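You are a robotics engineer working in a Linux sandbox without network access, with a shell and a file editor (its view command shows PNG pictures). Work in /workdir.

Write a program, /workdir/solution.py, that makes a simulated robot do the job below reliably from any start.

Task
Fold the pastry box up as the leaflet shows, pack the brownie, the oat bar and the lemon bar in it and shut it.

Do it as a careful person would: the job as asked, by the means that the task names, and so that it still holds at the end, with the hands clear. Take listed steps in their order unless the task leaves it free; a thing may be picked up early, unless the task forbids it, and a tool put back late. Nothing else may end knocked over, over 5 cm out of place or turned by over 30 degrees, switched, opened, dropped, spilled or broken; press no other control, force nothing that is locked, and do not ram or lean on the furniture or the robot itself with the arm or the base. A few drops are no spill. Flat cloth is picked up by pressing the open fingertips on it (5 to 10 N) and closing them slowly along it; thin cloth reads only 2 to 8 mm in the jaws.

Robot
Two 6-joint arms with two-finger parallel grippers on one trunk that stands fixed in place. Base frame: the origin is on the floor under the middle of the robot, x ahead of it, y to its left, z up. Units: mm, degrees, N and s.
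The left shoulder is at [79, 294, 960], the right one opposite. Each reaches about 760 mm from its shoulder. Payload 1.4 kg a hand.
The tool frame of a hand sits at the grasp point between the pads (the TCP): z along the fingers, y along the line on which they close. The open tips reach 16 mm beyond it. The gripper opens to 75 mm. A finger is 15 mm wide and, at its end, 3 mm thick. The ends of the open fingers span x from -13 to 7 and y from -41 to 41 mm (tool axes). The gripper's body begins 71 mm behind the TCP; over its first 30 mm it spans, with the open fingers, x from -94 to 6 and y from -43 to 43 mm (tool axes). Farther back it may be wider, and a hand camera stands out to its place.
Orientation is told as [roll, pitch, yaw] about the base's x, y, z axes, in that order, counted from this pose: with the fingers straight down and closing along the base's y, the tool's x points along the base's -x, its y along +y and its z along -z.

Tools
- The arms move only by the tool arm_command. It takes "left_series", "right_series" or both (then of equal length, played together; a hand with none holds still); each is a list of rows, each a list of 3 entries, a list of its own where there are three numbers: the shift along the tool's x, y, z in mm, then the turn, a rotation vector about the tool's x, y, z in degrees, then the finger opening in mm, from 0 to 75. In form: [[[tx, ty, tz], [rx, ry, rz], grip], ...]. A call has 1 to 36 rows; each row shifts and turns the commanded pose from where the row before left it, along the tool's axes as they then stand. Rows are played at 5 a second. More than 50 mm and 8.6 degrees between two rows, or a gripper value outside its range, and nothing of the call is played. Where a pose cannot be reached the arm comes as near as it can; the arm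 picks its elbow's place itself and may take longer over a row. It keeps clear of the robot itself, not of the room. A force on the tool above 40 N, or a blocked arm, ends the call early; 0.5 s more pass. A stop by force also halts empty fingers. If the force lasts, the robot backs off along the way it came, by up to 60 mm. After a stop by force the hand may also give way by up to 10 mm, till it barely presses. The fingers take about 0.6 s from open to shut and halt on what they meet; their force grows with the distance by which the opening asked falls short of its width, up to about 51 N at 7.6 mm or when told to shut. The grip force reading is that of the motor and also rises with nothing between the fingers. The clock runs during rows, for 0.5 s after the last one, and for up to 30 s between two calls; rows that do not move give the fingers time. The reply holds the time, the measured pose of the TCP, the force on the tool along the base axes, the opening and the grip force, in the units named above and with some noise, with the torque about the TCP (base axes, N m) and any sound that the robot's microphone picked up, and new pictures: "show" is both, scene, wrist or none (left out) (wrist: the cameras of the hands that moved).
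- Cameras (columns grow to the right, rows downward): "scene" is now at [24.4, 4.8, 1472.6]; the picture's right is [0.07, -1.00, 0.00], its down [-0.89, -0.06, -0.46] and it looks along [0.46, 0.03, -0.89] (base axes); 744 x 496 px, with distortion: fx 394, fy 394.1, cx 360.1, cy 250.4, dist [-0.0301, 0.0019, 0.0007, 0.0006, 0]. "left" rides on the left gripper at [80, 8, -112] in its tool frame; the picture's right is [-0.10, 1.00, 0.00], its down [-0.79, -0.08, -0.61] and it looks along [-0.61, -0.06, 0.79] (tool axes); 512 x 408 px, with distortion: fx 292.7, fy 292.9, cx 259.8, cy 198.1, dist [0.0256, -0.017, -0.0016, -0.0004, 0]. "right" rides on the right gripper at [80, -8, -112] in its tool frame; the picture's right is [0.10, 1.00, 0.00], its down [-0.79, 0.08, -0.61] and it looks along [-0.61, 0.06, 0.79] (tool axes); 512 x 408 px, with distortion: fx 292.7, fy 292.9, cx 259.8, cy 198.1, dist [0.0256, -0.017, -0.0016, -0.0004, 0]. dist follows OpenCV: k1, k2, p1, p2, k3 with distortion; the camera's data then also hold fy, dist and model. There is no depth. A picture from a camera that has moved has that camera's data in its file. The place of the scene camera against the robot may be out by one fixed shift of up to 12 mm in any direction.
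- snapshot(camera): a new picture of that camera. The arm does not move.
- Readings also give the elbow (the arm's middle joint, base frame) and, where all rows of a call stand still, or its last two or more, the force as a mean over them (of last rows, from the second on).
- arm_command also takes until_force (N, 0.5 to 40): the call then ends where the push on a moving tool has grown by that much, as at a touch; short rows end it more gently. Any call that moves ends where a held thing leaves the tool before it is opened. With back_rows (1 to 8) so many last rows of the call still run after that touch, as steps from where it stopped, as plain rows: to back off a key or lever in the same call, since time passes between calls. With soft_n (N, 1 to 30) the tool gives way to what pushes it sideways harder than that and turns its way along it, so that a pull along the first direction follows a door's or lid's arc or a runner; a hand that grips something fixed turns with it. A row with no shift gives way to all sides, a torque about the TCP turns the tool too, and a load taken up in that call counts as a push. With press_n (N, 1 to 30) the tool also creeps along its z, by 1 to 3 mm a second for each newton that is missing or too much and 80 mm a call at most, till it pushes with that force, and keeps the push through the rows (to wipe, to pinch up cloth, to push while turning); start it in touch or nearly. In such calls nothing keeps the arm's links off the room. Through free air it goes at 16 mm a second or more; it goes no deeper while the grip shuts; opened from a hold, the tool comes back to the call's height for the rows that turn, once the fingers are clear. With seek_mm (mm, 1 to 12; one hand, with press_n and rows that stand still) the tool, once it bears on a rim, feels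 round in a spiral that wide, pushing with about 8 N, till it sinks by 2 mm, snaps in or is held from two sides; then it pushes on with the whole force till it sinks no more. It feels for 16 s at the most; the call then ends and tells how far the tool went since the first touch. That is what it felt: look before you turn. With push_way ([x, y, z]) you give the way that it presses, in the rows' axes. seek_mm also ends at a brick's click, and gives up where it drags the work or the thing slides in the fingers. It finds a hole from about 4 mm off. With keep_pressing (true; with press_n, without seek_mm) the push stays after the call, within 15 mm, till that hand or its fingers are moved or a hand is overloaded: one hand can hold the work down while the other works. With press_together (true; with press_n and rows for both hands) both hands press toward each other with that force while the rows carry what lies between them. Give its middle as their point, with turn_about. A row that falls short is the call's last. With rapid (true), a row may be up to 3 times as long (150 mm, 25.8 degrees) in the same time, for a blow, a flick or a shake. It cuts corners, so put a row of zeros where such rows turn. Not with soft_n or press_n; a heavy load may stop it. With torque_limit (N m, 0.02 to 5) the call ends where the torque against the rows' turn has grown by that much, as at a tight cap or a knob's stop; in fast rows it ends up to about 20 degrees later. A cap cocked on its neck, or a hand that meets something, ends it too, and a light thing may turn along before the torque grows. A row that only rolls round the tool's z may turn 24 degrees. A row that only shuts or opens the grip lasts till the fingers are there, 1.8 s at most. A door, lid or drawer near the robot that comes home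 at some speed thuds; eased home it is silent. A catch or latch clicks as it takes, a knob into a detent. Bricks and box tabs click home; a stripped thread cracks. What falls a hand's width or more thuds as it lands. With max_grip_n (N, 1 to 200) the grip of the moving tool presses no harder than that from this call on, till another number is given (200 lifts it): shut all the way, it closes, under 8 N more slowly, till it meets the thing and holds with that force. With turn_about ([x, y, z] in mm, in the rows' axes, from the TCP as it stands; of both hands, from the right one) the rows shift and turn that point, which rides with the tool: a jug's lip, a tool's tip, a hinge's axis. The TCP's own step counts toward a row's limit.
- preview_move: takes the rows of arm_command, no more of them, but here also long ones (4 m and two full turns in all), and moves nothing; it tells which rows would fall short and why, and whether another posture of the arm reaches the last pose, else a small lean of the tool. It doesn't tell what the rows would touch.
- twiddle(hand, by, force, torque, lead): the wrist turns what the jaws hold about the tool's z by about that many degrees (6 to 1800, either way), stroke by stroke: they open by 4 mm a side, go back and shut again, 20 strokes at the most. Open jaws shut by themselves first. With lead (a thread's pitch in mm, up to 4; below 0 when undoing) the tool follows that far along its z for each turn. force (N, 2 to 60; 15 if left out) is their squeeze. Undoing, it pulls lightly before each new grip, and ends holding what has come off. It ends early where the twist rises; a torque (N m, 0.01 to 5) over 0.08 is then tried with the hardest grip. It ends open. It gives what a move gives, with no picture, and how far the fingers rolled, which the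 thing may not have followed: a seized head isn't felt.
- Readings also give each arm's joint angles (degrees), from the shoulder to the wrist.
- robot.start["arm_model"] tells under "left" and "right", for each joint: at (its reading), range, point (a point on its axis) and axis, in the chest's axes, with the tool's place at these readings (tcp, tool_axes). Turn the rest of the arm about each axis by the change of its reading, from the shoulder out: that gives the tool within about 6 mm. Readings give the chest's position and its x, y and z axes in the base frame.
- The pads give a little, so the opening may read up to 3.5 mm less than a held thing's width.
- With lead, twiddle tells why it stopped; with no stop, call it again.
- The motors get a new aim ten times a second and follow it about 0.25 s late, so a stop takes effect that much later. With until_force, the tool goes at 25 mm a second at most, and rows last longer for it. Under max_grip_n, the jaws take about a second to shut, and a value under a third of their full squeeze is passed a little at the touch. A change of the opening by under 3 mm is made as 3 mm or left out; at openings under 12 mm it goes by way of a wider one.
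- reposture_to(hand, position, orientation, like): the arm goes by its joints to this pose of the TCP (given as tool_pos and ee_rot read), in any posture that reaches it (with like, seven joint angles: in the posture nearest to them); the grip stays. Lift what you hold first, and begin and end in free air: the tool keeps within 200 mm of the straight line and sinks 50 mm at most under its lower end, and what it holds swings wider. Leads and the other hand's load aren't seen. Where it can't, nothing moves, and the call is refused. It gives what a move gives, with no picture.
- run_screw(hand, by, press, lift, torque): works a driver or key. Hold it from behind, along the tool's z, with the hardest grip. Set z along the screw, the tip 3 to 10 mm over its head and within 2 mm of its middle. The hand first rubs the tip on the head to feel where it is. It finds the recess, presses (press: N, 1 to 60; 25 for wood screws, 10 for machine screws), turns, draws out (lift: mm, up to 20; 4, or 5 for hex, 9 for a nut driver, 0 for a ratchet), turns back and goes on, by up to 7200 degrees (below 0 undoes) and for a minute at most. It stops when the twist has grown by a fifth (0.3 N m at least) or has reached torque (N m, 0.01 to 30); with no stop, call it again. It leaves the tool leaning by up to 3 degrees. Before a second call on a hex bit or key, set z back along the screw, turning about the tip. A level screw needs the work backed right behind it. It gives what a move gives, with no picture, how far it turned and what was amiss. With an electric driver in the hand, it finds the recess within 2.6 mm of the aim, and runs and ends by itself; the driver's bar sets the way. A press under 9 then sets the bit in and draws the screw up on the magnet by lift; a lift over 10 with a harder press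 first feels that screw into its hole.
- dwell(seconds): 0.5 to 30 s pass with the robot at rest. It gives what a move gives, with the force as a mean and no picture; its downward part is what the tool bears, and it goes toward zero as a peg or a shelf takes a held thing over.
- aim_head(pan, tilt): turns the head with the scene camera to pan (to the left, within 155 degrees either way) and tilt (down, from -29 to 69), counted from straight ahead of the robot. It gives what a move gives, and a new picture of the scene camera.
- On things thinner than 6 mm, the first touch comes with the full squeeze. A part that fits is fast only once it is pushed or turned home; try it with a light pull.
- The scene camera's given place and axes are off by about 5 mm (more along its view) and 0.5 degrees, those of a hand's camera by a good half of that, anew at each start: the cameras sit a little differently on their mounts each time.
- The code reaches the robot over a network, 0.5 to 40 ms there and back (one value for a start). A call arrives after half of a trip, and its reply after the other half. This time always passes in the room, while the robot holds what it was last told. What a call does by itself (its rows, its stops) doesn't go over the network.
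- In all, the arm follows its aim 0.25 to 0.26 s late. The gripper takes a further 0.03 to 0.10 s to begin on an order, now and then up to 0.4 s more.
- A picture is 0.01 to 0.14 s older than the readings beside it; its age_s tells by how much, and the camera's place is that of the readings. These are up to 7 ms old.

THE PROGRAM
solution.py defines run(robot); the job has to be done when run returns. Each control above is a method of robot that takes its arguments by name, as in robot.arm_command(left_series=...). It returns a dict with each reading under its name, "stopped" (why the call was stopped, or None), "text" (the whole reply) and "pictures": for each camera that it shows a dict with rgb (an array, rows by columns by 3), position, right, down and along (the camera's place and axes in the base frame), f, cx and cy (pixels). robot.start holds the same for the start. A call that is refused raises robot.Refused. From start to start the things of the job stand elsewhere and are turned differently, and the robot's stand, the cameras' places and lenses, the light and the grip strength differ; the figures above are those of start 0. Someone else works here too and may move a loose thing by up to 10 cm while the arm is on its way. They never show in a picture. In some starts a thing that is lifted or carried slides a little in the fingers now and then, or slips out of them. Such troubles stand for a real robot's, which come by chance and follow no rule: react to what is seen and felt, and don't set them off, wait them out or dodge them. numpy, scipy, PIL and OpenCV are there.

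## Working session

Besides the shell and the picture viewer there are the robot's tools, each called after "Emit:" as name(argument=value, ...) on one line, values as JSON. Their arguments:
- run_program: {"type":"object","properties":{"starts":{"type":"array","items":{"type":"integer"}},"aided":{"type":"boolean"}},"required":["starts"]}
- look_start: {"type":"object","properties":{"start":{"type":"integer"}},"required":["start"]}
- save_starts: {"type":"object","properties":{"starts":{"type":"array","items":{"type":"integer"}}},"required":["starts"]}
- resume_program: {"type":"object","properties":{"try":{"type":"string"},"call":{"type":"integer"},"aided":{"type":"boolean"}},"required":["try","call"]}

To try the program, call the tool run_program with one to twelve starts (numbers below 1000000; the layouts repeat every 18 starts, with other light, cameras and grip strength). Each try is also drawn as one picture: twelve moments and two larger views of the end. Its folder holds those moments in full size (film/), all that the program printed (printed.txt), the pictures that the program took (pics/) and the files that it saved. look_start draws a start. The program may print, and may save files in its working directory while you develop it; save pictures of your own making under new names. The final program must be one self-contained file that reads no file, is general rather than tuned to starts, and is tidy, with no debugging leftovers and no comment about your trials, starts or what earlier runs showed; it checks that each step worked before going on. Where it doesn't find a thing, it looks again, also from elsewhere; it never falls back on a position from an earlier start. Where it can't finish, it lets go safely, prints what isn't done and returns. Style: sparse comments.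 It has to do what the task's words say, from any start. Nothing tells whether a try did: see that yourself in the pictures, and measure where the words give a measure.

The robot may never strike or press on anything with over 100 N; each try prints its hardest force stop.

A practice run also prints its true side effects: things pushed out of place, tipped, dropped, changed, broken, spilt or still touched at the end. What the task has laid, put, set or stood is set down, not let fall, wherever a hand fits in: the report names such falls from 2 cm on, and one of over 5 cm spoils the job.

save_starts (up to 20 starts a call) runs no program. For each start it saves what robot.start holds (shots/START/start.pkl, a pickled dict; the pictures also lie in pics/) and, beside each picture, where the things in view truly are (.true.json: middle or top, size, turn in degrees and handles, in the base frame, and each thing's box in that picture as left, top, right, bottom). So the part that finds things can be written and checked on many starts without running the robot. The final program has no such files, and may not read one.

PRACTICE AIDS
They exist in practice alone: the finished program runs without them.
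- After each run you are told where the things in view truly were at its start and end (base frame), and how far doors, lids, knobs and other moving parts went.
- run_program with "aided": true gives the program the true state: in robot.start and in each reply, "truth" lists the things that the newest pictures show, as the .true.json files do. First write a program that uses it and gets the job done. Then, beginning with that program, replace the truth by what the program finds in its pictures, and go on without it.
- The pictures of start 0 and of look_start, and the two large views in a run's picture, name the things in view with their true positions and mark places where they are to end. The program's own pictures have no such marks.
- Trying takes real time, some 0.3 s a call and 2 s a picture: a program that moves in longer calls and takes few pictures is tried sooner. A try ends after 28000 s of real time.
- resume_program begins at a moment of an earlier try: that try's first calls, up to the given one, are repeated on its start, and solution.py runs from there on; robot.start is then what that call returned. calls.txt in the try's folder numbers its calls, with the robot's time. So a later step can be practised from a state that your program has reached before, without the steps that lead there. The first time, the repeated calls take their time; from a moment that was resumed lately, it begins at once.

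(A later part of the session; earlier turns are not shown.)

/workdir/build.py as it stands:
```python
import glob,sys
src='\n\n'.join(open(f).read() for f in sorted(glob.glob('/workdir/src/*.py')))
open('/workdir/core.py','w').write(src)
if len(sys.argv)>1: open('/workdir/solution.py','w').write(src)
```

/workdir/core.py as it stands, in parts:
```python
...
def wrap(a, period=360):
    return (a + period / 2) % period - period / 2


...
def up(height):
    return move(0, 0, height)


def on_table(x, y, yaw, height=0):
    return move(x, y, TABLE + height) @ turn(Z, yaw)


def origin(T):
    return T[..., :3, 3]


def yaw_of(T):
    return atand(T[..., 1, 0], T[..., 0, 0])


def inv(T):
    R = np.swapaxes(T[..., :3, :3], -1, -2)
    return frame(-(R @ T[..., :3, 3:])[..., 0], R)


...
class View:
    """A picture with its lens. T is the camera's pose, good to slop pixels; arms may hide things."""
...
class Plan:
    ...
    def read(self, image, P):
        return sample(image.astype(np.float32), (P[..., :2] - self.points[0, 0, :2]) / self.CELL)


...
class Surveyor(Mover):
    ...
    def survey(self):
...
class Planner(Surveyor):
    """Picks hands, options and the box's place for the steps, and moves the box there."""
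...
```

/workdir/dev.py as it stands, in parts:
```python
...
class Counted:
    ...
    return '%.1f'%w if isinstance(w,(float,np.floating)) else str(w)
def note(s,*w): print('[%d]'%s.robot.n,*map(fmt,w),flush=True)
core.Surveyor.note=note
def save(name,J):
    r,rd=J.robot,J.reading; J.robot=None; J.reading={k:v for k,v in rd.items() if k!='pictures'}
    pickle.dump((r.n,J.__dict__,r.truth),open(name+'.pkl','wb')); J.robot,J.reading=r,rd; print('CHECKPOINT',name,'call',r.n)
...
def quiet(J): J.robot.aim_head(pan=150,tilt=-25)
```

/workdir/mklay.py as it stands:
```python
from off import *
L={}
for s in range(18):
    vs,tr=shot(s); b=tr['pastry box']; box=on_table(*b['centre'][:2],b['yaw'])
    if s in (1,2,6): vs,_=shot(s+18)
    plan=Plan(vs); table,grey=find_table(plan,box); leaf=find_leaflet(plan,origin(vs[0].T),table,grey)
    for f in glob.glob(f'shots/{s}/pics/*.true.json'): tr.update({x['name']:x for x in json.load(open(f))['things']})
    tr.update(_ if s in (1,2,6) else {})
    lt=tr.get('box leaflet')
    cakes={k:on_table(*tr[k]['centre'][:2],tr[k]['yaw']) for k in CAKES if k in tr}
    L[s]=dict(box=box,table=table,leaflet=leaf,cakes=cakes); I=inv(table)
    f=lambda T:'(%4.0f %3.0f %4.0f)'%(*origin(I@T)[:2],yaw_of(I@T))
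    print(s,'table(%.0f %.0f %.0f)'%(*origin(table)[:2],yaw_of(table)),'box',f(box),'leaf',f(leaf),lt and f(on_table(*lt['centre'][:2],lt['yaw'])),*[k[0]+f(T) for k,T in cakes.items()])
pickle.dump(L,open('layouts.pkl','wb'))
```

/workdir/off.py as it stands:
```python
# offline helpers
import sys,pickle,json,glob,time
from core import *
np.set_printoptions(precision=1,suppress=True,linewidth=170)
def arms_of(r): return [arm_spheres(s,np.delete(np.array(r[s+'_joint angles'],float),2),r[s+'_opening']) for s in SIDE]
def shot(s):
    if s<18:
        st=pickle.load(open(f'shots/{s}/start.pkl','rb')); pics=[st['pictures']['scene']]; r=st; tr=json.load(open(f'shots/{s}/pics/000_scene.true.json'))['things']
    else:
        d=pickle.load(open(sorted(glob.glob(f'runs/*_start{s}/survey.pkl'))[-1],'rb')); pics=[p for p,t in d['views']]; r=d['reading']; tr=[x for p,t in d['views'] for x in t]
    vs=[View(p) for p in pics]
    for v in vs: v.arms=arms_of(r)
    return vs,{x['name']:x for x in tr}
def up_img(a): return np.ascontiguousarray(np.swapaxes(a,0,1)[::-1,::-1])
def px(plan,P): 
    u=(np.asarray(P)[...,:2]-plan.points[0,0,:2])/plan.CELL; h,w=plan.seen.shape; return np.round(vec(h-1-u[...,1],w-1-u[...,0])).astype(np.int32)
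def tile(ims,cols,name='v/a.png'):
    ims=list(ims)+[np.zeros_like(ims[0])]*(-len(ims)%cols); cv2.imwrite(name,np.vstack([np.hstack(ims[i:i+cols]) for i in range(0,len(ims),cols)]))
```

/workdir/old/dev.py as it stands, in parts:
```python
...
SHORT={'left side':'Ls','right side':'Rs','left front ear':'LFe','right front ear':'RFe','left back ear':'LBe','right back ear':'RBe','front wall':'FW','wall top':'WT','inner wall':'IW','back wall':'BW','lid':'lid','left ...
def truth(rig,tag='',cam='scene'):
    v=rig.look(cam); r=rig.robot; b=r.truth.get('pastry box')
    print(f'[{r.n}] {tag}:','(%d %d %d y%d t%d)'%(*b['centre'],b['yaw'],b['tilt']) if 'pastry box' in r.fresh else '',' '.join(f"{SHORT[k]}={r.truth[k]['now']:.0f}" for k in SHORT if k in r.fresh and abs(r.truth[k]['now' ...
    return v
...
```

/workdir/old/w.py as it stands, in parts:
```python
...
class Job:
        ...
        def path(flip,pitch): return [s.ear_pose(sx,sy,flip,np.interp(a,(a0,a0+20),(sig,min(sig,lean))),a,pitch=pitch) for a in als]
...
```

```bash
cd /workdir && for r in 064 066 067 070 073; do echo "=== $r"; cat runs/${r}_start15/solution.py; cut -c1-200 runs/${r}_start15/printed.txt | head -40; done
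```

```text
=== 064
import sys; sys.path.insert(0,'/workdir')
from w import *
def run(robot):
    J=loadJ('latched',robot); J.safe=100; J.busy=set(); R,L='right','left'
    def rep(t):
        truth(J.rig,t); print('    ',[(k,J.opening(k),J.force(k),(J.rig.pose(k)-J.rig.aim[k])[:3,3]) for k in SIDE])
    W=wall_grip(); J.fly(R,W,30); J.go(R,[W]*4,0,max_grip_n=200); J.busy.add(R)
    J.go(R,[tilted(t)@W for t in np.arange(0,45.1,1.5)]); rep('tilt')
    keys=np.array([(45,0),(0,60),(0,152)],float); path=np.vstack([np.linspace(keys[0],keys[1],25),np.linspace(keys[1],keys[2],20)[1:]])
    best=max((min(margin(L,J.box@tilted(t)@flap_grip(a,f,al,g),3) for t,a in path[::4].tolist()+[path[-1]])-abs(g)/3-abs(al)/5,f,al,g) for f in (1,-1) for al in (0,-30,30) for g in (0,-12,12,-24,24)); print(best)
    G=lambda a: flap_grip(a,*best[1:])
    T=tilted(45)@G(0); J.safe=250; J.rise(L); J.rig.play({L:J.rig.swing(L,J.box@T@frame((0,0,-60)),1000)},{L:70}); J.go(L,[T@frame((0,0,-d)) for d in (60,60,50,40,30,20,10,0,0)]); J.rig.look(L); rep('at')
    J.go(L,[T]*5,0,max_grip_n=200); rep('grip'); saveJ('flapgrip',J)
    for part in (path[:13],path[13:25],path[25:]):
        go2(J,{R:[tilted(t)@W for t,a in part],L:[tilted(t)@G(a) for t,a in part]},forces={L:[-Z*max(0,(a-50)/22) for t,a in part]}); rep(part[-1])
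    J.rig.robot.dwell(seconds=8); rep('top')
    J.go(L,[G(a) for a in np.linspace(152,88,12)]); J.rig.set_grip(L,30); J.safe=100; J.rise(L); rep('set'); saveJ('flap',J)
[447] tilt: (403 -81 808 y6 t44) Ls=89 Rs=89 LBe=83 RBe=83 FW=90 WT=90 IW=91 BW=-3 lid=-1 Lw=1 flap=1
     [('left', 0.0, array([ 0.3, -0.2, -0.5]), array([ 0.7, -1.3,  1.7])), ('right', 8.7, array([-3.4,  0.6,  1.6]), array([-0. , -2.1,  1.2]))]
(45.69916097405843, -1, 0, -12)
[452] at: (403 -81 808 y6 t44) Ls=89 Rs=89 RFe=90 RBe=83 FW=90 WT=90 IW=91 lid=-1 Lw=1 Rw=1 flap=1
     [('left', 70.4, array([0.6, 0.5, 0.8]), array([ 1.2, -0.7,  0.2])), ('right', 8.7, array([-2. ,  0.3,  1.1]), array([ 0.2, -2.1,  1.2]))]
[454] grip: (403 -81 808 y6 t44) Ls=89 Rs=89 RFe=90 RBe=83 FW=90 WT=90 IW=91 lid=1 Lw=1 Rw=1
     [('left', 2.0, array([-0.2,  0.6,  0.8]), array([ 1.7, -0.5, -0.9])), ('right', 8.7, array([-1.2,  0.3,  0.9]), array([ 0.2, -2.1,  1.1]))]
CHECKPOINT flapgrip call 454
[456] [22.5 30. ]: (401 -62 777 y6 t22) Ls=89 Rs=89 RFe=90 RBe=83 FW=90 WT=90 IW=91 lid=3 Lw=1 Rw=1 flap=28
     [('left', 2.0, array([-0.7, -1. ,  1.8]), array([ 0.9, -2.1,  3.1])), ('right', 8.7, array([-3.6, -0.1,  0.7]), array([-0.1, -1.7,  0.9]))]
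[458] [ 0. 60.]: (398 -56 742 y6 t0) Ls=89 Rs=89 RFe=90 RBe=83 FW=90 WT=90 IW=91 lid=1 Lw=1 Rw=1 flap=58
     [('left', 2.0, array([ 2.8,  0.4, -0.2]), array([-1. , -0.5,  5.3])), ('right', 8.7, array([-2.9, -1.5,  0.1]), array([-1.4, -2.8,  1.8]))]
[460] [  0. 152.]: (398 -52 742 y6 t0) Ls=89 Rs=89 RFe=90 FW=90 WT=90 IW=91 Lw=1 Rw=1 flap=153
     [('left', 2.0, array([-0.4, -0.1,  8. ]), array([-1.8,  5.5,  9.9])), ('right', 8.7, array([-2.2,  1.1,  0.2]), array([-0.3, -1.2,  1.6]))]
[462] top: (398 -52 742 y6 t0) Ls=89 Rs=89 RFe=90 FW=90 WT=90 IW=91 Lw=1 Rw=1 flap=153
     [('left', 2.0, array([-0.4, -0.1,  8. ]), array([-1.8,  5.5,  9.9])), ('right', 8.7, array([-2.2,  1.1,  0.2]), array([-0.3, -1.2,  1.6]))]
[466] set: (398 -51 742 y6 t0) Ls=89 Rs=89 RFe=90 RBe=83 FW=90 WT=90 IW=91 Lw=1 Rw=1 flap=89
     [('left', 30.1, array([ 0.6,  0.3, -2. ]), array([-1.8,  1.7, -0.7])), ('right', 8.7, array([ 0.7, -0.4,  2.3]), array([-0.4,  0.3,  1.3]))]
CHECKPOINT flap call 466
=== 066
import sys; sys.path.insert(0,'/workdir')
from w import *
def run(robot):
    J=loadJ('raised',robot); R,L='right','left'
    def rep(t):
        truth(J.rig,t); print('    ',[(k[0],J.opening(k),J.force(k),(J.rig.pose(k)-J.rig.aim[k])[:3,3]) for k in SIDE])
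    W=wall_grip(); B=frame((420,-55,740),rot(Z,20)); J.rig.play({R:[blend(J.box,B,k/8)@W for k in range(9)]}); J.box=B; t=22
    J.go(R,[tilted(a)@W for a in np.linspace(0,t,10)]); rep('tilt')
    for sx,g in ((-1,12),(1,0)):
        A=dict(back=now(J.rig,'back wall'),lid=now(J.rig,'lid')); P=lambda a: tilted(t)@wing_grip(A,sx,a,depth=20,skew=g); T=P(0)
        J.rig.play({L:J.rig.swing(L,J.box@T@frame((0,0,-60)),1020)},{L:50}); resync(J.rig,L); J.go(L,[T@frame((0,0,-d)) for d in (60,60,50,40,30,20,10,0,0)]); J.go(L,[T]*5,0,max_grip_n=200); rep('grip')
        for a0,a1 in ((0,60),(60,110),(110,150)):
            J.go(L,[P(a) for a in np.arange(a0,a1+1,5)]); rep(a1)
        J.rig.robot.dwell(seconds=8); J.go(L,[P(a) for a in np.arange(150,83,-6)]); T=P(84); J.go(L,[T]*3); J.rig.set_grip(L,30); J.go(L,[T@frame((0,0,-d)) for d in (15,30,45,60,80)]); rep('set')
    saveJ('airwings',J)
[467] tilt: (417 -63 776 y20 t21) Ls=89 Rs=89 LBe=84 RBe=83 FW=90 WT=90 IW=91 BW=19 lid=9 Lw=1 Rw=1
     [('l', 50.2, array([ 1.1, -0.5,  0.3]), array([ 2.5, -1.6,  0.2])), ('r', 8.7, array([-4.7,  1.1,  0.5]), array([-0.8, -1.9,  1.2]))]
   RESYNC left [-0.3  1.8 -1.2] [ 1.5 -0.6 -0.5]
[472] grip: (418 -63 776 y20 t21) Ls=89 Rs=89 LBe=84 RBe=83 FW=90 WT=90 IW=91 BW=21 lid=8 Rw=1
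     [('l', 2.0, array([ 0. , -0.9,  0.4]), array([-0.7,  1.6, -1.5])), ('r', 8.7, array([-1.2,  0.9,  2.5]), array([-0.4, -1.7,  1.2]))]
[474] 60: (418 -63 776 y20 t21) Ls=89 Rs=89 LBe=84 RBe=83 FW=90 WT=89 IW=91 BW=22 lid=8 Lw=58 Rw=1
     [('l', 2.0, array([-1.8,  1.8, -1.6]), array([-0.6,  2.1, -0.5])), ('r', 8.7, array([-1.5, -0.1,  2.1]), array([-0.7, -1.4,  1.4]))]
[476] 110: (418 -63 776 y20 t21) Ls=89 Rs=89 LBe=84 RBe=83 FW=90 WT=89 IW=91 BW=22 lid=7 Lw=109 Rw=1
     [('l', 2.0, array([ 0.6, -1.7,  0.8]), array([-1.6,  1.8, -0.2])), ('r', 8.7, array([-0.6,  0.6,  1.6]), array([-0.7, -1.4,  1.4]))]
[478] 150: (418 -63 776 y20 t21) Ls=89 Rs=89 LBe=84 RBe=83 FW=90 WT=89 IW=91 BW=21 lid=8 Lw=149 Rw=1 flap=-2
     [('l', 2.0, array([ 1.1,  0. , -0.4]), array([-1.6,  1. ,  0.2])), ('r', 8.7, array([-1.7,  0.8,  0.7]), array([-0.3, -1.3,  1.1]))]
[484] set: (418 -63 776 y20 t21) Ls=89 Rs=89 LBe=84 RBe=83 FW=90 WT=89 IW=91 BW=22 lid=8 Lw=84 Rw=1 flap=-2
     [('l', 29.9, array([-0.2, -0.2, -1.6]), array([-1. , -0.6, -0.6])), ('r', 8.7, array([-0.2, -1. ,  2.1]), array([-0.3, -1.2,  1. ]))]
[488] grip: (418 -63 776 y20 t21) Ls=89 Rs=89 LBe=84 RBe=83 FW=90 WT=89 IW=91 BW=22 lid=9 Lw=84 flap=-2
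     [('l', 2.0, array([-0.8,  0.9,  0.4]), array([ 0.6, -0.3,  0.4])), ('r', 8.7, array([-0.4, -0.5,  1.5]), array([-0.3, -1.2,  1. ]))]
[490] 60: (418 -62 776 y20 t21) Ls=89 Rs=89 LBe=84 RBe=83 FW=90 WT=89 IW=92 BW=22 lid=9 Lw=84 Rw=58 flap=-2
     [('l', 2.0, array([-0. ,  0.9, -1.6]), array([-0.1,  0.3,  0.4])), ('r', 8.7, array([-0.5,  0.4,  0.9]), array([-0.4, -0.9,  1.2]))]
[492] 110: (418 -62 776 y20 t21) Ls=89 Rs=89 LBe=84 RBe=83 FW=90 WT=89 IW=92 BW=21 lid=9 Lw=84 Rw=108 flap=-2
     [('l', 2.0, array([ 3.3, -2.1,  2. ]), array([-0.7,  0.4, -0.1])), ('r', 8.7, array([0.2, 0.2, 1.8]), array([-0.3, -0.8,  1.1]))]
[494] 150: (418 -62 776 y20 t21) Ls=89 Rs=89 LBe=84 RBe=83 FW=90 WT=89 IW=92 BW=21 lid=10 Lw=84 Rw=147 flap=-16
     [('l', 2.0, array([ 2. , -1.4,  1.3]), array([-2. ,  1. , -0.8])), ('r', 8.7, array([-1.3, -0.8,  1.9]), array([-0.4, -0.8,  1.1]))]
[500] set: (418 -62 776 y20 t21) Ls=89 Rs=89 LBe=84 RBe=83 FW=90 WT=89 IW=92 BW=22 lid=9 Lw=84 Rw=84 flap=-5
     [('l', 29.9, array([-3.7,  2. , -2.9]), array([-0.1, -0.1, -0.6])), ('r', 8.7, array([-0.7, -0.7,  2.6]), array([-0.7, -0.4,  1.1]))]
CHECKPOINT airwings call 500
=== 067
import sys; sys.path.insert(0,'/workdir')
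from w import *
def run(robot):
    J=loadJ('airwings',robot); R,L='right','left'
    def rep(t):
        truth(J.rig,t); print('    ',[(k[0],J.opening(k),J.force(k),(J.rig.pose(k)-J.rig.aim[k])[:3,3]) for k in SIDE])
    W=wall_grip(); G=lambda b,l,a: folded(dict(back=b,lid=l),'lid')@flap_grip(a,-1,-30,-12)
    T=tilted(22)@G(22,9,-3)
    J.rig.play({L:J.rig.swing(L,J.box@T@frame((0,0,-70)),1020)},{L:50}); resync(J.rig,L); J.go(L,[T@frame((0,0,-d)) for d in (70,55,40,30,20,10,0,0)]); J.go(L,[T]*5,0); rep('grip')
    B0,B1=J.box,frame((400,-50,740),rot(Z,6))
    path=keys([(22,22,9,-3,0),(0,0,0,60,1)],[24])
    J.rig.play({R:[blend(B0,B1,u)@tilted(t)@W for t,b,l,a,u in path],L:[blend(B0,B1,u)@tilted(t)@G(b,l,a) for t,b,l,a,u in path]}); J.box=B1; rep('flat')
    ths=np.linspace(60,152,20); J.go(L,[G(0,0,a) for a in ths],force=[-Z*(1+max(a-90,0)/20) for a in ths]); J.rig.robot.dwell(seconds=8); rep('top')
    J.go(L,[G(0,0,a) for a in np.linspace(152,88,12)]); J.rig.set_grip(L,30); J.rise(L); rep('set'); saveJ('creased',J)
    J.rig.play({L:J.rig.swing(L,tip_at((300,420,900),attitude(0)),850)},{L:0})
    J.go(R,[tilted(a)@W for a in np.linspace(0,45,14)]); rep('tilt')
    Q=lambda t,b,l,lean,off=0,r=150: tilted(t)@pusher(b,l,lean+t,r,off,-12)
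    T=Q(45,0,0,68,22)
    J.rig.play({L:J.rig.swing(L,J.box@T@frame((0,0,-70)),900)}); resync(J.rig,L); J.go(L,[T@frame((0,0,-d)) for d in (70,55,40,30,20,10,0,0)]); rep('under')
    path=keys([(45,0,0,68,22),(45,0,0,68,5),(0,45,20,65,0),(0,62,32,58,0)],[4,16,8])
    go2(J,{R:[tilted(k[0])@W for k in path],L:[Q(*k) for k in path]}); rep('94')
    J.go(R,[W]*2,16); J.go(R,[wall_grip(along=-45*u,z=25+12*u,g=-45*u) for u in np.linspace(0,1,10)]); J.go(R,[wall_grip(along=-45,z=37,g=-45)]*4,0); rep('regrip'); saveJ('up',J)
    last=(0,62,32,58,0)
    for k in ((0,75,45,50,0),(0,84,58,40,0),(0,86,68,30,0)):
        J.go(L,[Q(*x) for x in keys([last,k],[10])]); rep(k); last=k
    saveJ('ajar',J)
    print([ (round(margin(R,J.box@wall_grip(along=-45,z=37,g=g),9)),apply(wall_grip(along=-45,z=37,g=g),(0,0,-100))) for g in (-45,45)])
[504] grip: (418 -62 776 y20 t21) Ls=89 Rs=89 RFe=90 LBe=84 RBe=83 FW=90 WT=89 IW=92 lid=10 Lw=84 Rw=84 flap=-4
     [('l', 2.0, array([-0.6,  0.6,  0.4]), array([ 0.3,  1.1, -0.6])), ('r', 8.7, array([0.3, 0.2, 1.9]), array([-0.5, -0.8,  1.2]))]
[506] flat: (397 -55 742 y6 t0) Ls=89 Rs=89 RFe=90 LBe=84 RBe=83 FW=90 WT=89 IW=92 Lw=84 Rw=84 flap=58
     [('l', 2.0, array([-1.5,  1.7,  7.5]), array([ 2.5, -1.6,  2.9])), ('r', 8.7, array([ 1.1, -2.3,  3.2]), array([ 0.6, -4.2,  1.1]))]
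  [507] the left forearm leant on something, up to 8 N 
  [508] the left forearm leant on something, up to 8 N 
[509] top: (396 -51 741 y6 t0) Ls=89 Rs=90 RFe=90 RBe=83 FW=90 WT=89 IW=92 Lw=84 Rw=84 flap=152
     [('l', 2.0, array([0.6, 3. , 4.8]), array([2.6, 2.8, 9.8])), ('r', 8.7, array([ 1.9, -0.2,  1.5]), array([-0. , -1.1,  1.1]))]
  [510] the left forearm leant on something, up to 8 N 
[513] set: (396 -49 741 y6 t0) Ls=89 Rs=90 RFe=90 LBe=84 RBe=83 FW=90 WT=89 IW=92 lid=2 Lw=84 flap=89
     [('l', 30.1, array([-2.4,  0.5, -0.7]), array([1.3, 0.2, 0.2])), ('r', 8.7, array([2. , 0.1, 4.4]), array([-0.3, -0.4,  1.2]))]
CHECKPOINT creased call 513
[516] tilt: (398 -79 809 y6 t45) Ls=89 Rs=90 RFe=90 LBe=84 RBe=83 FW=90 WT=89 IW=92 BW=4 lid=4 Lw=84 Rw=84 flap=89
     [('l', 0.0, array([-0.4,  0.2,  0.5]), array([-0.1, -0.1, -0.5])), ('r', 8.7, array([ 3.1, -0.3,  1.9]), array([-0.9, -1.2,  0.9]))]
[519] under: (398 -79 809 y6 t45) Ls=89 Rs=90 RFe=90 LBe=84 RBe=83 FW=90 WT=89 IW=92 BW=4 lid=4 Lw=84 Rw=84 flap=89
     [('l', 0.0, array([-0.3,  0.9,  0.8]), array([ 0.1, -0. ,  0.9])), ('r', 8.7, array([-0. , -0.2,  2.9]), array([-1.1, -1.2,  0.7]))]
[521] 94: (395 -52 742 y6 t0) Ls=89 Rs=89 RFe=90 RBe=88 FW=90 WT=89 IW=92 BW=68 lid=24 Lw=84 Rw=84 flap=89
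     [('l', 0.0, array([-3.,  1., -1.]), array([-0.1,  1.1,  1.3])), ('r', 8.7, array([-2.7, -1. ,  3.2]), array([-0.2, -1.6,  1.3]))]
[525] regrip: (360 -56 742 y6 t0) Ls=89 Rs=89 RFe=90 RBe=88 FW=90 WT=86 IW=94 lid=22 Lw=84 Rw=84 flap=89
     [('l', 0.0, array([ 0.3,  0.4, -0.5]), array([0.1, 1. , 1.6])), ('r', 8.8, array([ 0.5, -1.4,  0.2]), array([-1.2, -2.6, -2.2]))]
CHECKPOINT up call 525
[527] (0, 75, 45, 50, 0): (360 -56 742 y6 t0) Ls=89 Rs=89 RFe=90 RBe=90 FW=90 WT=86 IW=94 lid=24 Lw=84 Rw=84 flap=89
     [('l', 0.0, array([-2.2,  1.8, -0.4]), array([ 0.3, -0.2,  1.3])), ('r', 8.7, array([ 0.3, -0.6, -0.8]), array([-1.3, -2.6, -2.2]))]
[529] (0, 84, 58, 40, 0): (369 -67 741 y0 t0) Ls=89 Rs=89 RFe=90 RBe=90 FW=90 WT=86 IW=94 lid=40 Lw=84 Rw=84 flap=85
     [('l', 0.0, array([-1.4, 15.8, 14.5]), array([ 6.9,  2.1, 11.9])), ('r', 8.8, array([-0.9, -8.7,  4.7]), array([ -1.6, -10.6,  -3.2]))]
  [530] stopped stopped in row 11 (left hand): the force on the tool passed its limit at 43 N (the readings are from after the stop); the commanded pose is now the measured one
  [530] stops so far 1, the hardest at 43 N
Traceback (most recent call last):
  File "solution.py", line 25, in run
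    J.go(L,[Q(*x) for x in keys([last,k],[10])]); rep(k); last=k
    ~~~~^^^^^^^^^^^^^^^^^^^^^^^^^^^^^^^^^^^^^^^^
  File "/workdir/w.py", line 102, in go
    try: return s.rig.play({side:[s.world(side,T,f,point) for T,f in zip(poses,forces)]},None if grip is None else {side:grip},**o)
                ~~~~~~~~~~^^^^^^^^^^^^^^^^^^^^^^^^^^^^^^^^^^^^^^^^^^^^^^^^^^^^^^^^^^^^^^^^^^^^^^^^^^^^^^^^^^^^^^^^^^^^^^^^^^^^^^^^^
  File "/workdir/w.py", line 61, in play
    raise Failed(why)
=== 070
import sys; sys.path.insert(0,'/workdir')
from w import *
def run(robot):
    J=loadJ('holder',robot); R,L='right','left'
    def rep(t):
        truth(J.rig,t); print('    ',[(k[0],J.force(k)) for k in SIDE])
    Q=lambda b,l,lean,off=0,r=150: pusher(b,l,lean,r,off,-12)
    H=CR['inner wall'].put(0,1).jaws(vec(0,-92.5,57),-32,0)
    last=(34,7,66,18,150); T=Q(*last); J.busy.add(R)
    U=J.box@T@frame((0,0,-38)); V=shifted(U,(0,-60,150)); J.rig.move(L,V,grip=0); resync(J.rig,L); J.rig.move(L,shifted(U,60*Z),U,step=20); J.go(L,[T@frame((0,0,-d)) for d in (30,20,10,0,0)]); rep('under')
    for k in ((60,15,68,0,150),(90,30,55,0,140),(90,55,48,0,130),(86,74,42,0,125),(82,84,38,0,120),(84,88,35,0,120),(88,90,35,0,120)):
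        J.go(L,[Q(*x) for x in keys([last,k],[10])]); rep(k); last=k
        if k[1]==55: saveJ('ajar',J)
    J.go(R,[H,shifted(H,3*Z)]); J.rise(R); J.park(R)
    J.go(L,[Q(90,90,35,0,120)]*5,force=[-10*Z*k/4 for k in range(5)]); J.rig.robot.dwell(seconds=3); rep('pressed'); saveJ('pressed',J)
    J.go(L,[Q(90,90,35,d,120) for d in range(0,80,4)]); rep('off'); J.rig.robot.dwell(seconds=10); rep('later')
[545] under: (360 -56 741 y6 t0) Ls=89 Rs=89 RFe=90 RBe=85 FW=90 WT=85 IW=94 BW=35 lid=7 Lw=84 Rw=84 flap=89
     [('l', array([ 0.5,  1.8, -0.3])), ('r', array([ 2.3, -2. ,  9.7]))]
[547] (60, 15, 68, 0, 150): (360 -56 741 y6 t0) Ls=89 Rs=89 RFe=90 RBe=88 FW=90 WT=85 IW=94 BW=63 lid=11 Lw=84 Rw=84 flap=89
     [('l', array([-0.8,  0.5, -0.8])), ('r', array([ 2. , -2.2,  9.3]))]
[549] (90, 30, 55, 0, 140): (360 -56 742 y6 t0) Ls=89 Rs=89 RFe=90 RBe=90 FW=90 WT=85 IW=94 BW=90 lid=29 Lw=84 Rw=84 flap=89
     [('l', array([-2.6,  3. ,  0.8])), ('r', array([ 1.4, -2.1,  9.2]))]
[551] (90, 55, 48, 0, 130): (360 -56 741 y6 t0) Ls=89 Rs=89 RFe=90 RBe=90 FW=90 WT=85 IW=94 BW=90 lid=54 Lw=87 Rw=87 flap=89
     [('l', array([-1.7,  1.5,  1.6])), ('r', array([ 1.9, -1.5,  9.9]))]
CHECKPOINT ajar call 551
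[553] (86, 74, 42, 0, 125): (360 -56 741 y6 t0) Ls=89 Rs=89 RFe=90 RBe=90 FW=90 WT=85 IW=94 BW=90 lid=68 Lw=88 Rw=88 flap=89
     [('l', array([-1.2,  1.6,  0.9])), ('r', array([ 1.5, -2.2,  8.5]))]
[555] (82, 84, 38, 0, 120): (360 -56 741 y6 t0) Ls=89 Rs=89 RFe=90 RBe=90 FW=90 WT=85 IW=94 BW=90 lid=70 Lw=88 Rw=88 flap=89
     [('l', array([-2.3,  8.6, 10.9])), ('r', array([ 1. , -2.5,  9.8]))]
  [556] stopped stopped in row 11 (left hand): the force on the tool passed its limit at 40 N (the readings are from after the stop); the commanded pose is now the measured one
  [556] stops so far 1, the hardest at 40 N
Traceback (most recent call last):
  File "solution.py", line 12, in run
    J.go(L,[Q(*x) for x in keys([last,k],[10])]); rep(k); last=k
    ~~~~^^^^^^^^^^^^^^^^^^^^^^^^^^^^^^^^^^^^^^^^
  File "/workdir/w.py", line 102, in go
    try: return s.rig.play({side:[s.world(side,T,f,point) for T,f in zip(poses,forces)]},None if grip is None else {side:grip},**o)
                ~~~~~~~~~~^^^^^^^^^^^^^^^^^^^^^^^^^^^^^^^^^^^^^^^^^^^^^^^^^^^^^^^^^^^^^^^^^^^^^^^^^^^^^^^^^^^^^^^^^^^^^^^^^^^^^^^^^
  File "/workdir/w.py", line 61, in play
    raise Failed(why)
core.Failed: stopped in row 11 (left hand): the force on the tool passed its limit at 40 N (the readings are from after the stop); the commanded pose is now the measured one
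=== 073
import sys; sys.path.insert(0,'/workdir')
from w import *
def run(robot):
    J=loadJ('ajar',robot); R,L='right','left'
    def rep(t):
        truth(J.rig,t); print('    ',[(k[0],J.force(k)) for k in SIDE])
    Q=lambda l,lean=45,off=0,r=130: pusher(90,l,lean,r,off,-12)
    c=CR['inner wall'].put(0,1); H=c.jaws(vec(0,-92.5,57),-32,0)
    F=lambda l,a: c.jaws(apply(folded(dict(back=90,lid=l,flap=a),'flap'),(0,334+28,-1.5)),-45,0)
    J.go(R,[H,shifted(H,3*Z),shifted(H,vec(0,-15,8)),F(55,60),F(55,60)]); rep('let go')
    path=keys([(55,60),(64,70),(65,89),(70,105),(78,105)],[6,5,6,8]); last=0
    for n in (12,18,len(path)):
        go2(J,{L:[Q(l) for l,a in path[last:n]],R:[F(l,a) for l,a in path[last:n]]}); last=n; rep(path[n-1])
    T=F(78,105); J.go(R,[T@frame((0,0,-d)) for d in (4,8,15,30,50)]); rep('out')
    J.go(L,[Q(l,np.interp(l,(78,90),(45,35))) for l in np.linspace(78,90,14)]); rep('down')
    J.go(L,[Q(90,35)]*5,force=[-10*Z*k/4 for k in range(5)]); J.rig.robot.dwell(seconds=3); rep('pressed')
    J.go(L,[Q(90,35,d) for d in range(0,80,4)]); rep('off'); J.rig.robot.dwell(seconds=30); J.rig.robot.dwell(seconds=30); rep('later')
    quiet(J.rig)
[553] let go: (360 -56 741 y6 t0) Ls=89 Rs=89 RFe=90 FW=90 WT=85 IW=94 BW=90 lid=54 Lw=87 Rw=87 flap=89
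     [('l', array([-0.8,  1.3,  0.8])), ('r', array([-0. , -0.4, -0.8]))]
[555] [65. 89.]: (360 -57 741 y6 t0) Ls=89 Rs=89 RFe=90 RBe=90 FW=90 WT=85 IW=94 BW=90 lid=64 Lw=88 Rw=88 flap=90
     [('l', array([-1.2,  0.6, -0.2])), ('r', array([-0.4, -0.7,  1.1]))]
[557] [ 70. 105.]: (360 -54 741 y6 t0) Ls=89 Rs=89 RFe=90 RBe=90 FW=90 WT=85 IW=94 BW=90 lid=69 Lw=88 Rw=88 flap=101
     [('l', array([-1.3,  3.2,  1.8])), ('r', array([-0.1, -1. ,  0.8]))]
[559] [ 78. 105.]: (360 -52 741 y6 t0) Ls=89 Rs=89 RFe=90 RBe=90 FW=90 WT=85 IW=94 BW=90 lid=78 Lw=88 Rw=88 flap=104
     [('l', array([0.8, 1.1, 1.7])), ('r', array([ 2.1, -0.6, -0.5]))]
[561] out: (360 -53 742 y6 t0) Ls=89 Rs=89 RFe=90 FW=90 WT=85 IW=94 BW=90 lid=78 Lw=88 Rw=88 flap=97
     [('l', array([-0.8,  0.9,  1.7])), ('r', array([-2. ,  1.6,  1. ]))]
[563] down: (360 -54 741 y6 t0) Ls=89 Rs=89 RFe=90 FW=90 WT=85 IW=94 BW=90 lid=89 Lw=88 Rw=88 flap=91
     [('l', array([-1. ,  2.2,  1. ])), ('r', array([ 1.1, -0.7, -0.6]))]
[566] pressed: (359 -52 741 y6 t0) Ls=90 Rs=90 RFe=90 FW=90 WT=85 IW=94 BW=90 lid=92 Lw=88 Rw=88 flap=90
     [('l', array([ 1.1, -0.6,  9.2])), ('r', array([0.6, 0.4, 0. ]))]
[568] off: (359 -52 742 y6 t0) Ls=90 Rs=90 RFe=90 FW=90 WT=85 IW=94 BW=90 lid=92 Lw=88 Rw=88 flap=90
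     [('l', array([ 0.5, -0.4, -0.7])), ('r', array([ 0.5,  0. , -1. ]))]
[571] later: (359 -52 742 y6 t0) Ls=90 Rs=90 RFe=90 FW=90 WT=85 IW=94 BW=90 lid=92 Lw=88 Rw=88 flap=90
     [('l', array([ 0.5, -0.4, -0.7])), ('r', array([ 0.5,  0. , -1. ]))]
```

```bash
cd /workdir && ls v | head -50; ls runs/073_start15 runs/073_start15/film; cat runs/074_start20/solution.py | head -30
```

```text
a.png
b.png
m0.png
m1.png
m2.png
o0.png
o1.png
runs/073_start15:
calls.txt
film
film.png
pics
printed.txt
solution.py

runs/073_start15/film:
00_1002s.png
01_1016s.png
02_1018s.png
03_1023s.png
04_1025s.png
05_1027s.png
06_1030s.png
07_1035s.png
08_1039s.png
09_1100s.png
10_1103s.png
11_1103s.png
import sys; sys.path.insert(0,'/workdir')
from dev import *
def run(robot):
    J=Surveyor(Counted(robot)); t=time.time()
    try:
        J.survey()
        tr=J.robot.truth; J.note('box',J.box,tr['pastry box']['centre'],tr['pastry box']['yaw'],'table',J.table,'leaflet',inv(J.table)@J.leaflet@up(740),'shift',origin(J.head_shift),'cpu',time.process_time(),time.time()-t)
        J.note({k[0]:origin(T)[:2]-tr[k]['centre'][:2] for k,T in J.cakes.items()},[fmt(J.pose(k)) for k in SIDE])
        save('surveyed',J)
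    finally: quiet(J)
```

View /workdir/start0/pics/000_scene.png

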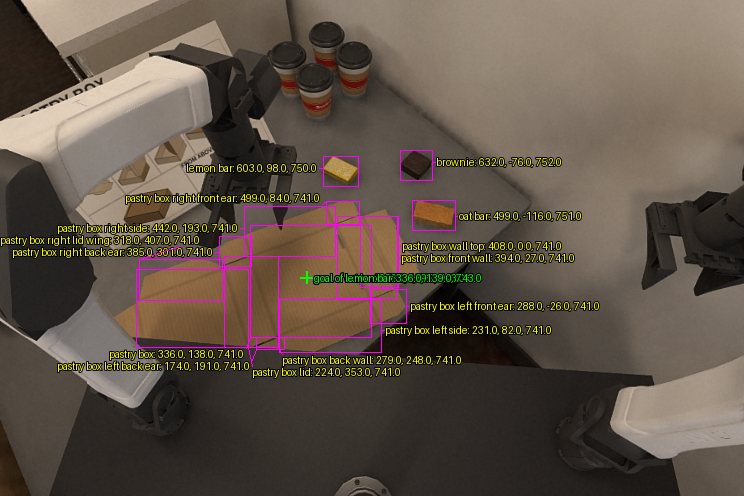

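```bash
cd /workdir && python3 - <<'E'
s=open('dev.py').read()
s=s.replace('''def note(s,*w): print('[%d]'%s.robot.n,*map(fmt,w),flush=True)
''','''SHORT={'front':'front wall','top':'wall top','inner':'inner wall','back':'back wall','lid':'lid','flap':'lid flap'}
for a,b in (('near','left'),('far','right')): SHORT.update({a+' side':b+' side',a+' front ear':b+' front ear',a+' back ear':b+' back ear',a+' wing':b+' lid wing'})
def tangles(r,fresh=False): return {k:r.truth[v]['now'] for k,v in SHORT.items() if v in r.truth and 'now' in r.truth[v] and (not fresh or v in r.fresh)}
def tbox(r):
    t=r.truth.get('pastry box'); return None if t is None else on_table(*t['centre'][:2],t['yaw'])
def pack_view(v):
    d={k:x for k,x in v.__dict__.items() if k not in ('rgb','colour','red','warm','tint')}; d['png']=cv2.imencode('.png',v.rgb)[1]; return d
def unpack_view(d):
    v=View(dict(rgb=cv2.imdecode(d['png'],1),right=X,down=Y,along=Z,position=(0,0,0),f=1,cx=0,cy=0)); v.__dict__.update(d); return v
def note(s,*w):
    r=s.robot
    if w[0]=='observe':
        _,box,ang,agree,expected,views=w; tb=tbox(r); ta=tangles(r)
        pickle.dump(dict(views=[pack_view(v) for v in views],before=s.box,angles=dict(s.angles),box=box,found=ang,tbox=tb,tangles=ta,fresh=tangles(r,True)),open('obs_%04d.pkl'%r.n,'wb'))
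        w=('observe',box,'%d/%d'%(agree,expected),*['%s %.0f>%.0f (%.0f)'%(k,s.angles.get(k,0),v,ta.get(k,np.nan)) for k,v in ang.items()])
        if tb is not None: w+=('err',np.r_[origin(box)[:2]-origin(tb)[:2],wrap(yaw_of(box)-yaw_of(tb))])
    print('[%d]'%r.n,*map(fmt,w),flush=True)
''')
open('dev.py','w').write(s)
E
cat > solution.py <<'E'
import sys; sys.path.insert(0,'/workdir')
from dev import *
def run(robot):
    J=Planner(Counted(robot)); t=time.time()
    try:
        J.survey()
        tr=J.robot.truth; J.note('box',J.box,tbox(J.robot),'table',J.table,'leaflet',inv(J.table)@J.leaflet@up(740),'shift',origin(J.head_shift),'cpu',time.process_time(),time.time()-t)
        J.note({k[0]:origin(T)[:2]-tr[k]['centre'][:2] for k,T in J.cakes.items()})
        save('surveyed',J)
    finally: quiet(J)
E
python3 build.py; python3 mklay.py
```

```text
0 table(162 50 -46) box (  57 186   74) leaf (  -6 456  -11) None b( 416 252   11) o( 353 128  -56) l( 271 351  109)
1 table(127 130 -95) box (  -7 208   79) leaf (  -4 438   -1) (   7 520   -2) b( 310 441  -57) o( 434 399   95) l( 212 333  130)
2 table(92 206 -46) box ( 132 142  121) leaf (  -2 399   13) ( -18 491   12) b( 497 174  171) o( 388  61   76) l( 379 319   63)
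3 table(76 35 -51) box ( 117 311   74) leaf ( 118 524   27) None b( 344 377   53) o( 301 494  165) l( 423 288   62)
4 table(96 -72 -44) box (  15 349   76) leaf (  76 563   -2) None b( 327 268  -45) o( 280 414  -41) l( 334 520  -69)
5 table(174 49 -46) box (   4 225   98) leaf (   3 427   -3) None b( 377 112   97) o( 274 105 -124) l( 299 340  129)
6 table(86 113 -44) box (  44 303  102) leaf ( -14 463    2) ( -10 562    1) b( 366 355 -142) o( 430 265    9) l( 350 159  153)
7 table(248 -193 -91) box ( -55 200   72) leaf (-101 449   -6) None b( 230 270 -118) o( 227  50 -160) l( 226 407 -166)
8 table(103 47 -48) box (  44 224   93) leaf (  15 416   -1) ( -20 538    6) b( 465 148 -134) o( 350 221  -31) l( 251 388   -5)
9 table(12 32 -53) box ( 169 265   97) leaf (  26 435  -26) None b( 456 337    5) o( 354 434  -21) l( 360 566  112)
10 table(117 31 -46) box (  89 189  100) leaf (-156 432    8) ( -16 551    7) b( 353  95  100) o( 478 171 -135) l( 375 373   72)
11 table(193 97 -47) box (  44 141   94) leaf ( -18 376   -1) None b( 371 150  -43) o( 389 255  -20) l( 316 420  119)
12 table(162 59 -46) box (  38 265  104) leaf (  41 436   -3) None b( 453 169  133) o( 337 229  -54) l( 427 350  173)
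13 table(172 32 -45) box (  45 178  114) leaf (  39 448  -12) None b( 413 351  -50) o( 326 186   71) l( 425 196  159)
14 table(152 75 -47) box (  70 205  117) leaf ( 151 386   -1) None b( 312  79  130) o( 493 255   40) l( 346 313   55)
15 table(262 -46 -90) box (  40 118   99) leaf (  39 431   13) None b( 301 346 -127) o( 302 248  163) l( 454 316   73)
16 table(204 80 -46) box ( 129 161   64) leaf (-159 458    6) None b( 268 365  137) o( 434  69  -46) l( 435 232 -159)
17 table(118 64 -52) box (  93 203   97) leaf (-140 359    6) None b( 426 105  149) o( 443 204  174) l( 455 348 -117)
```

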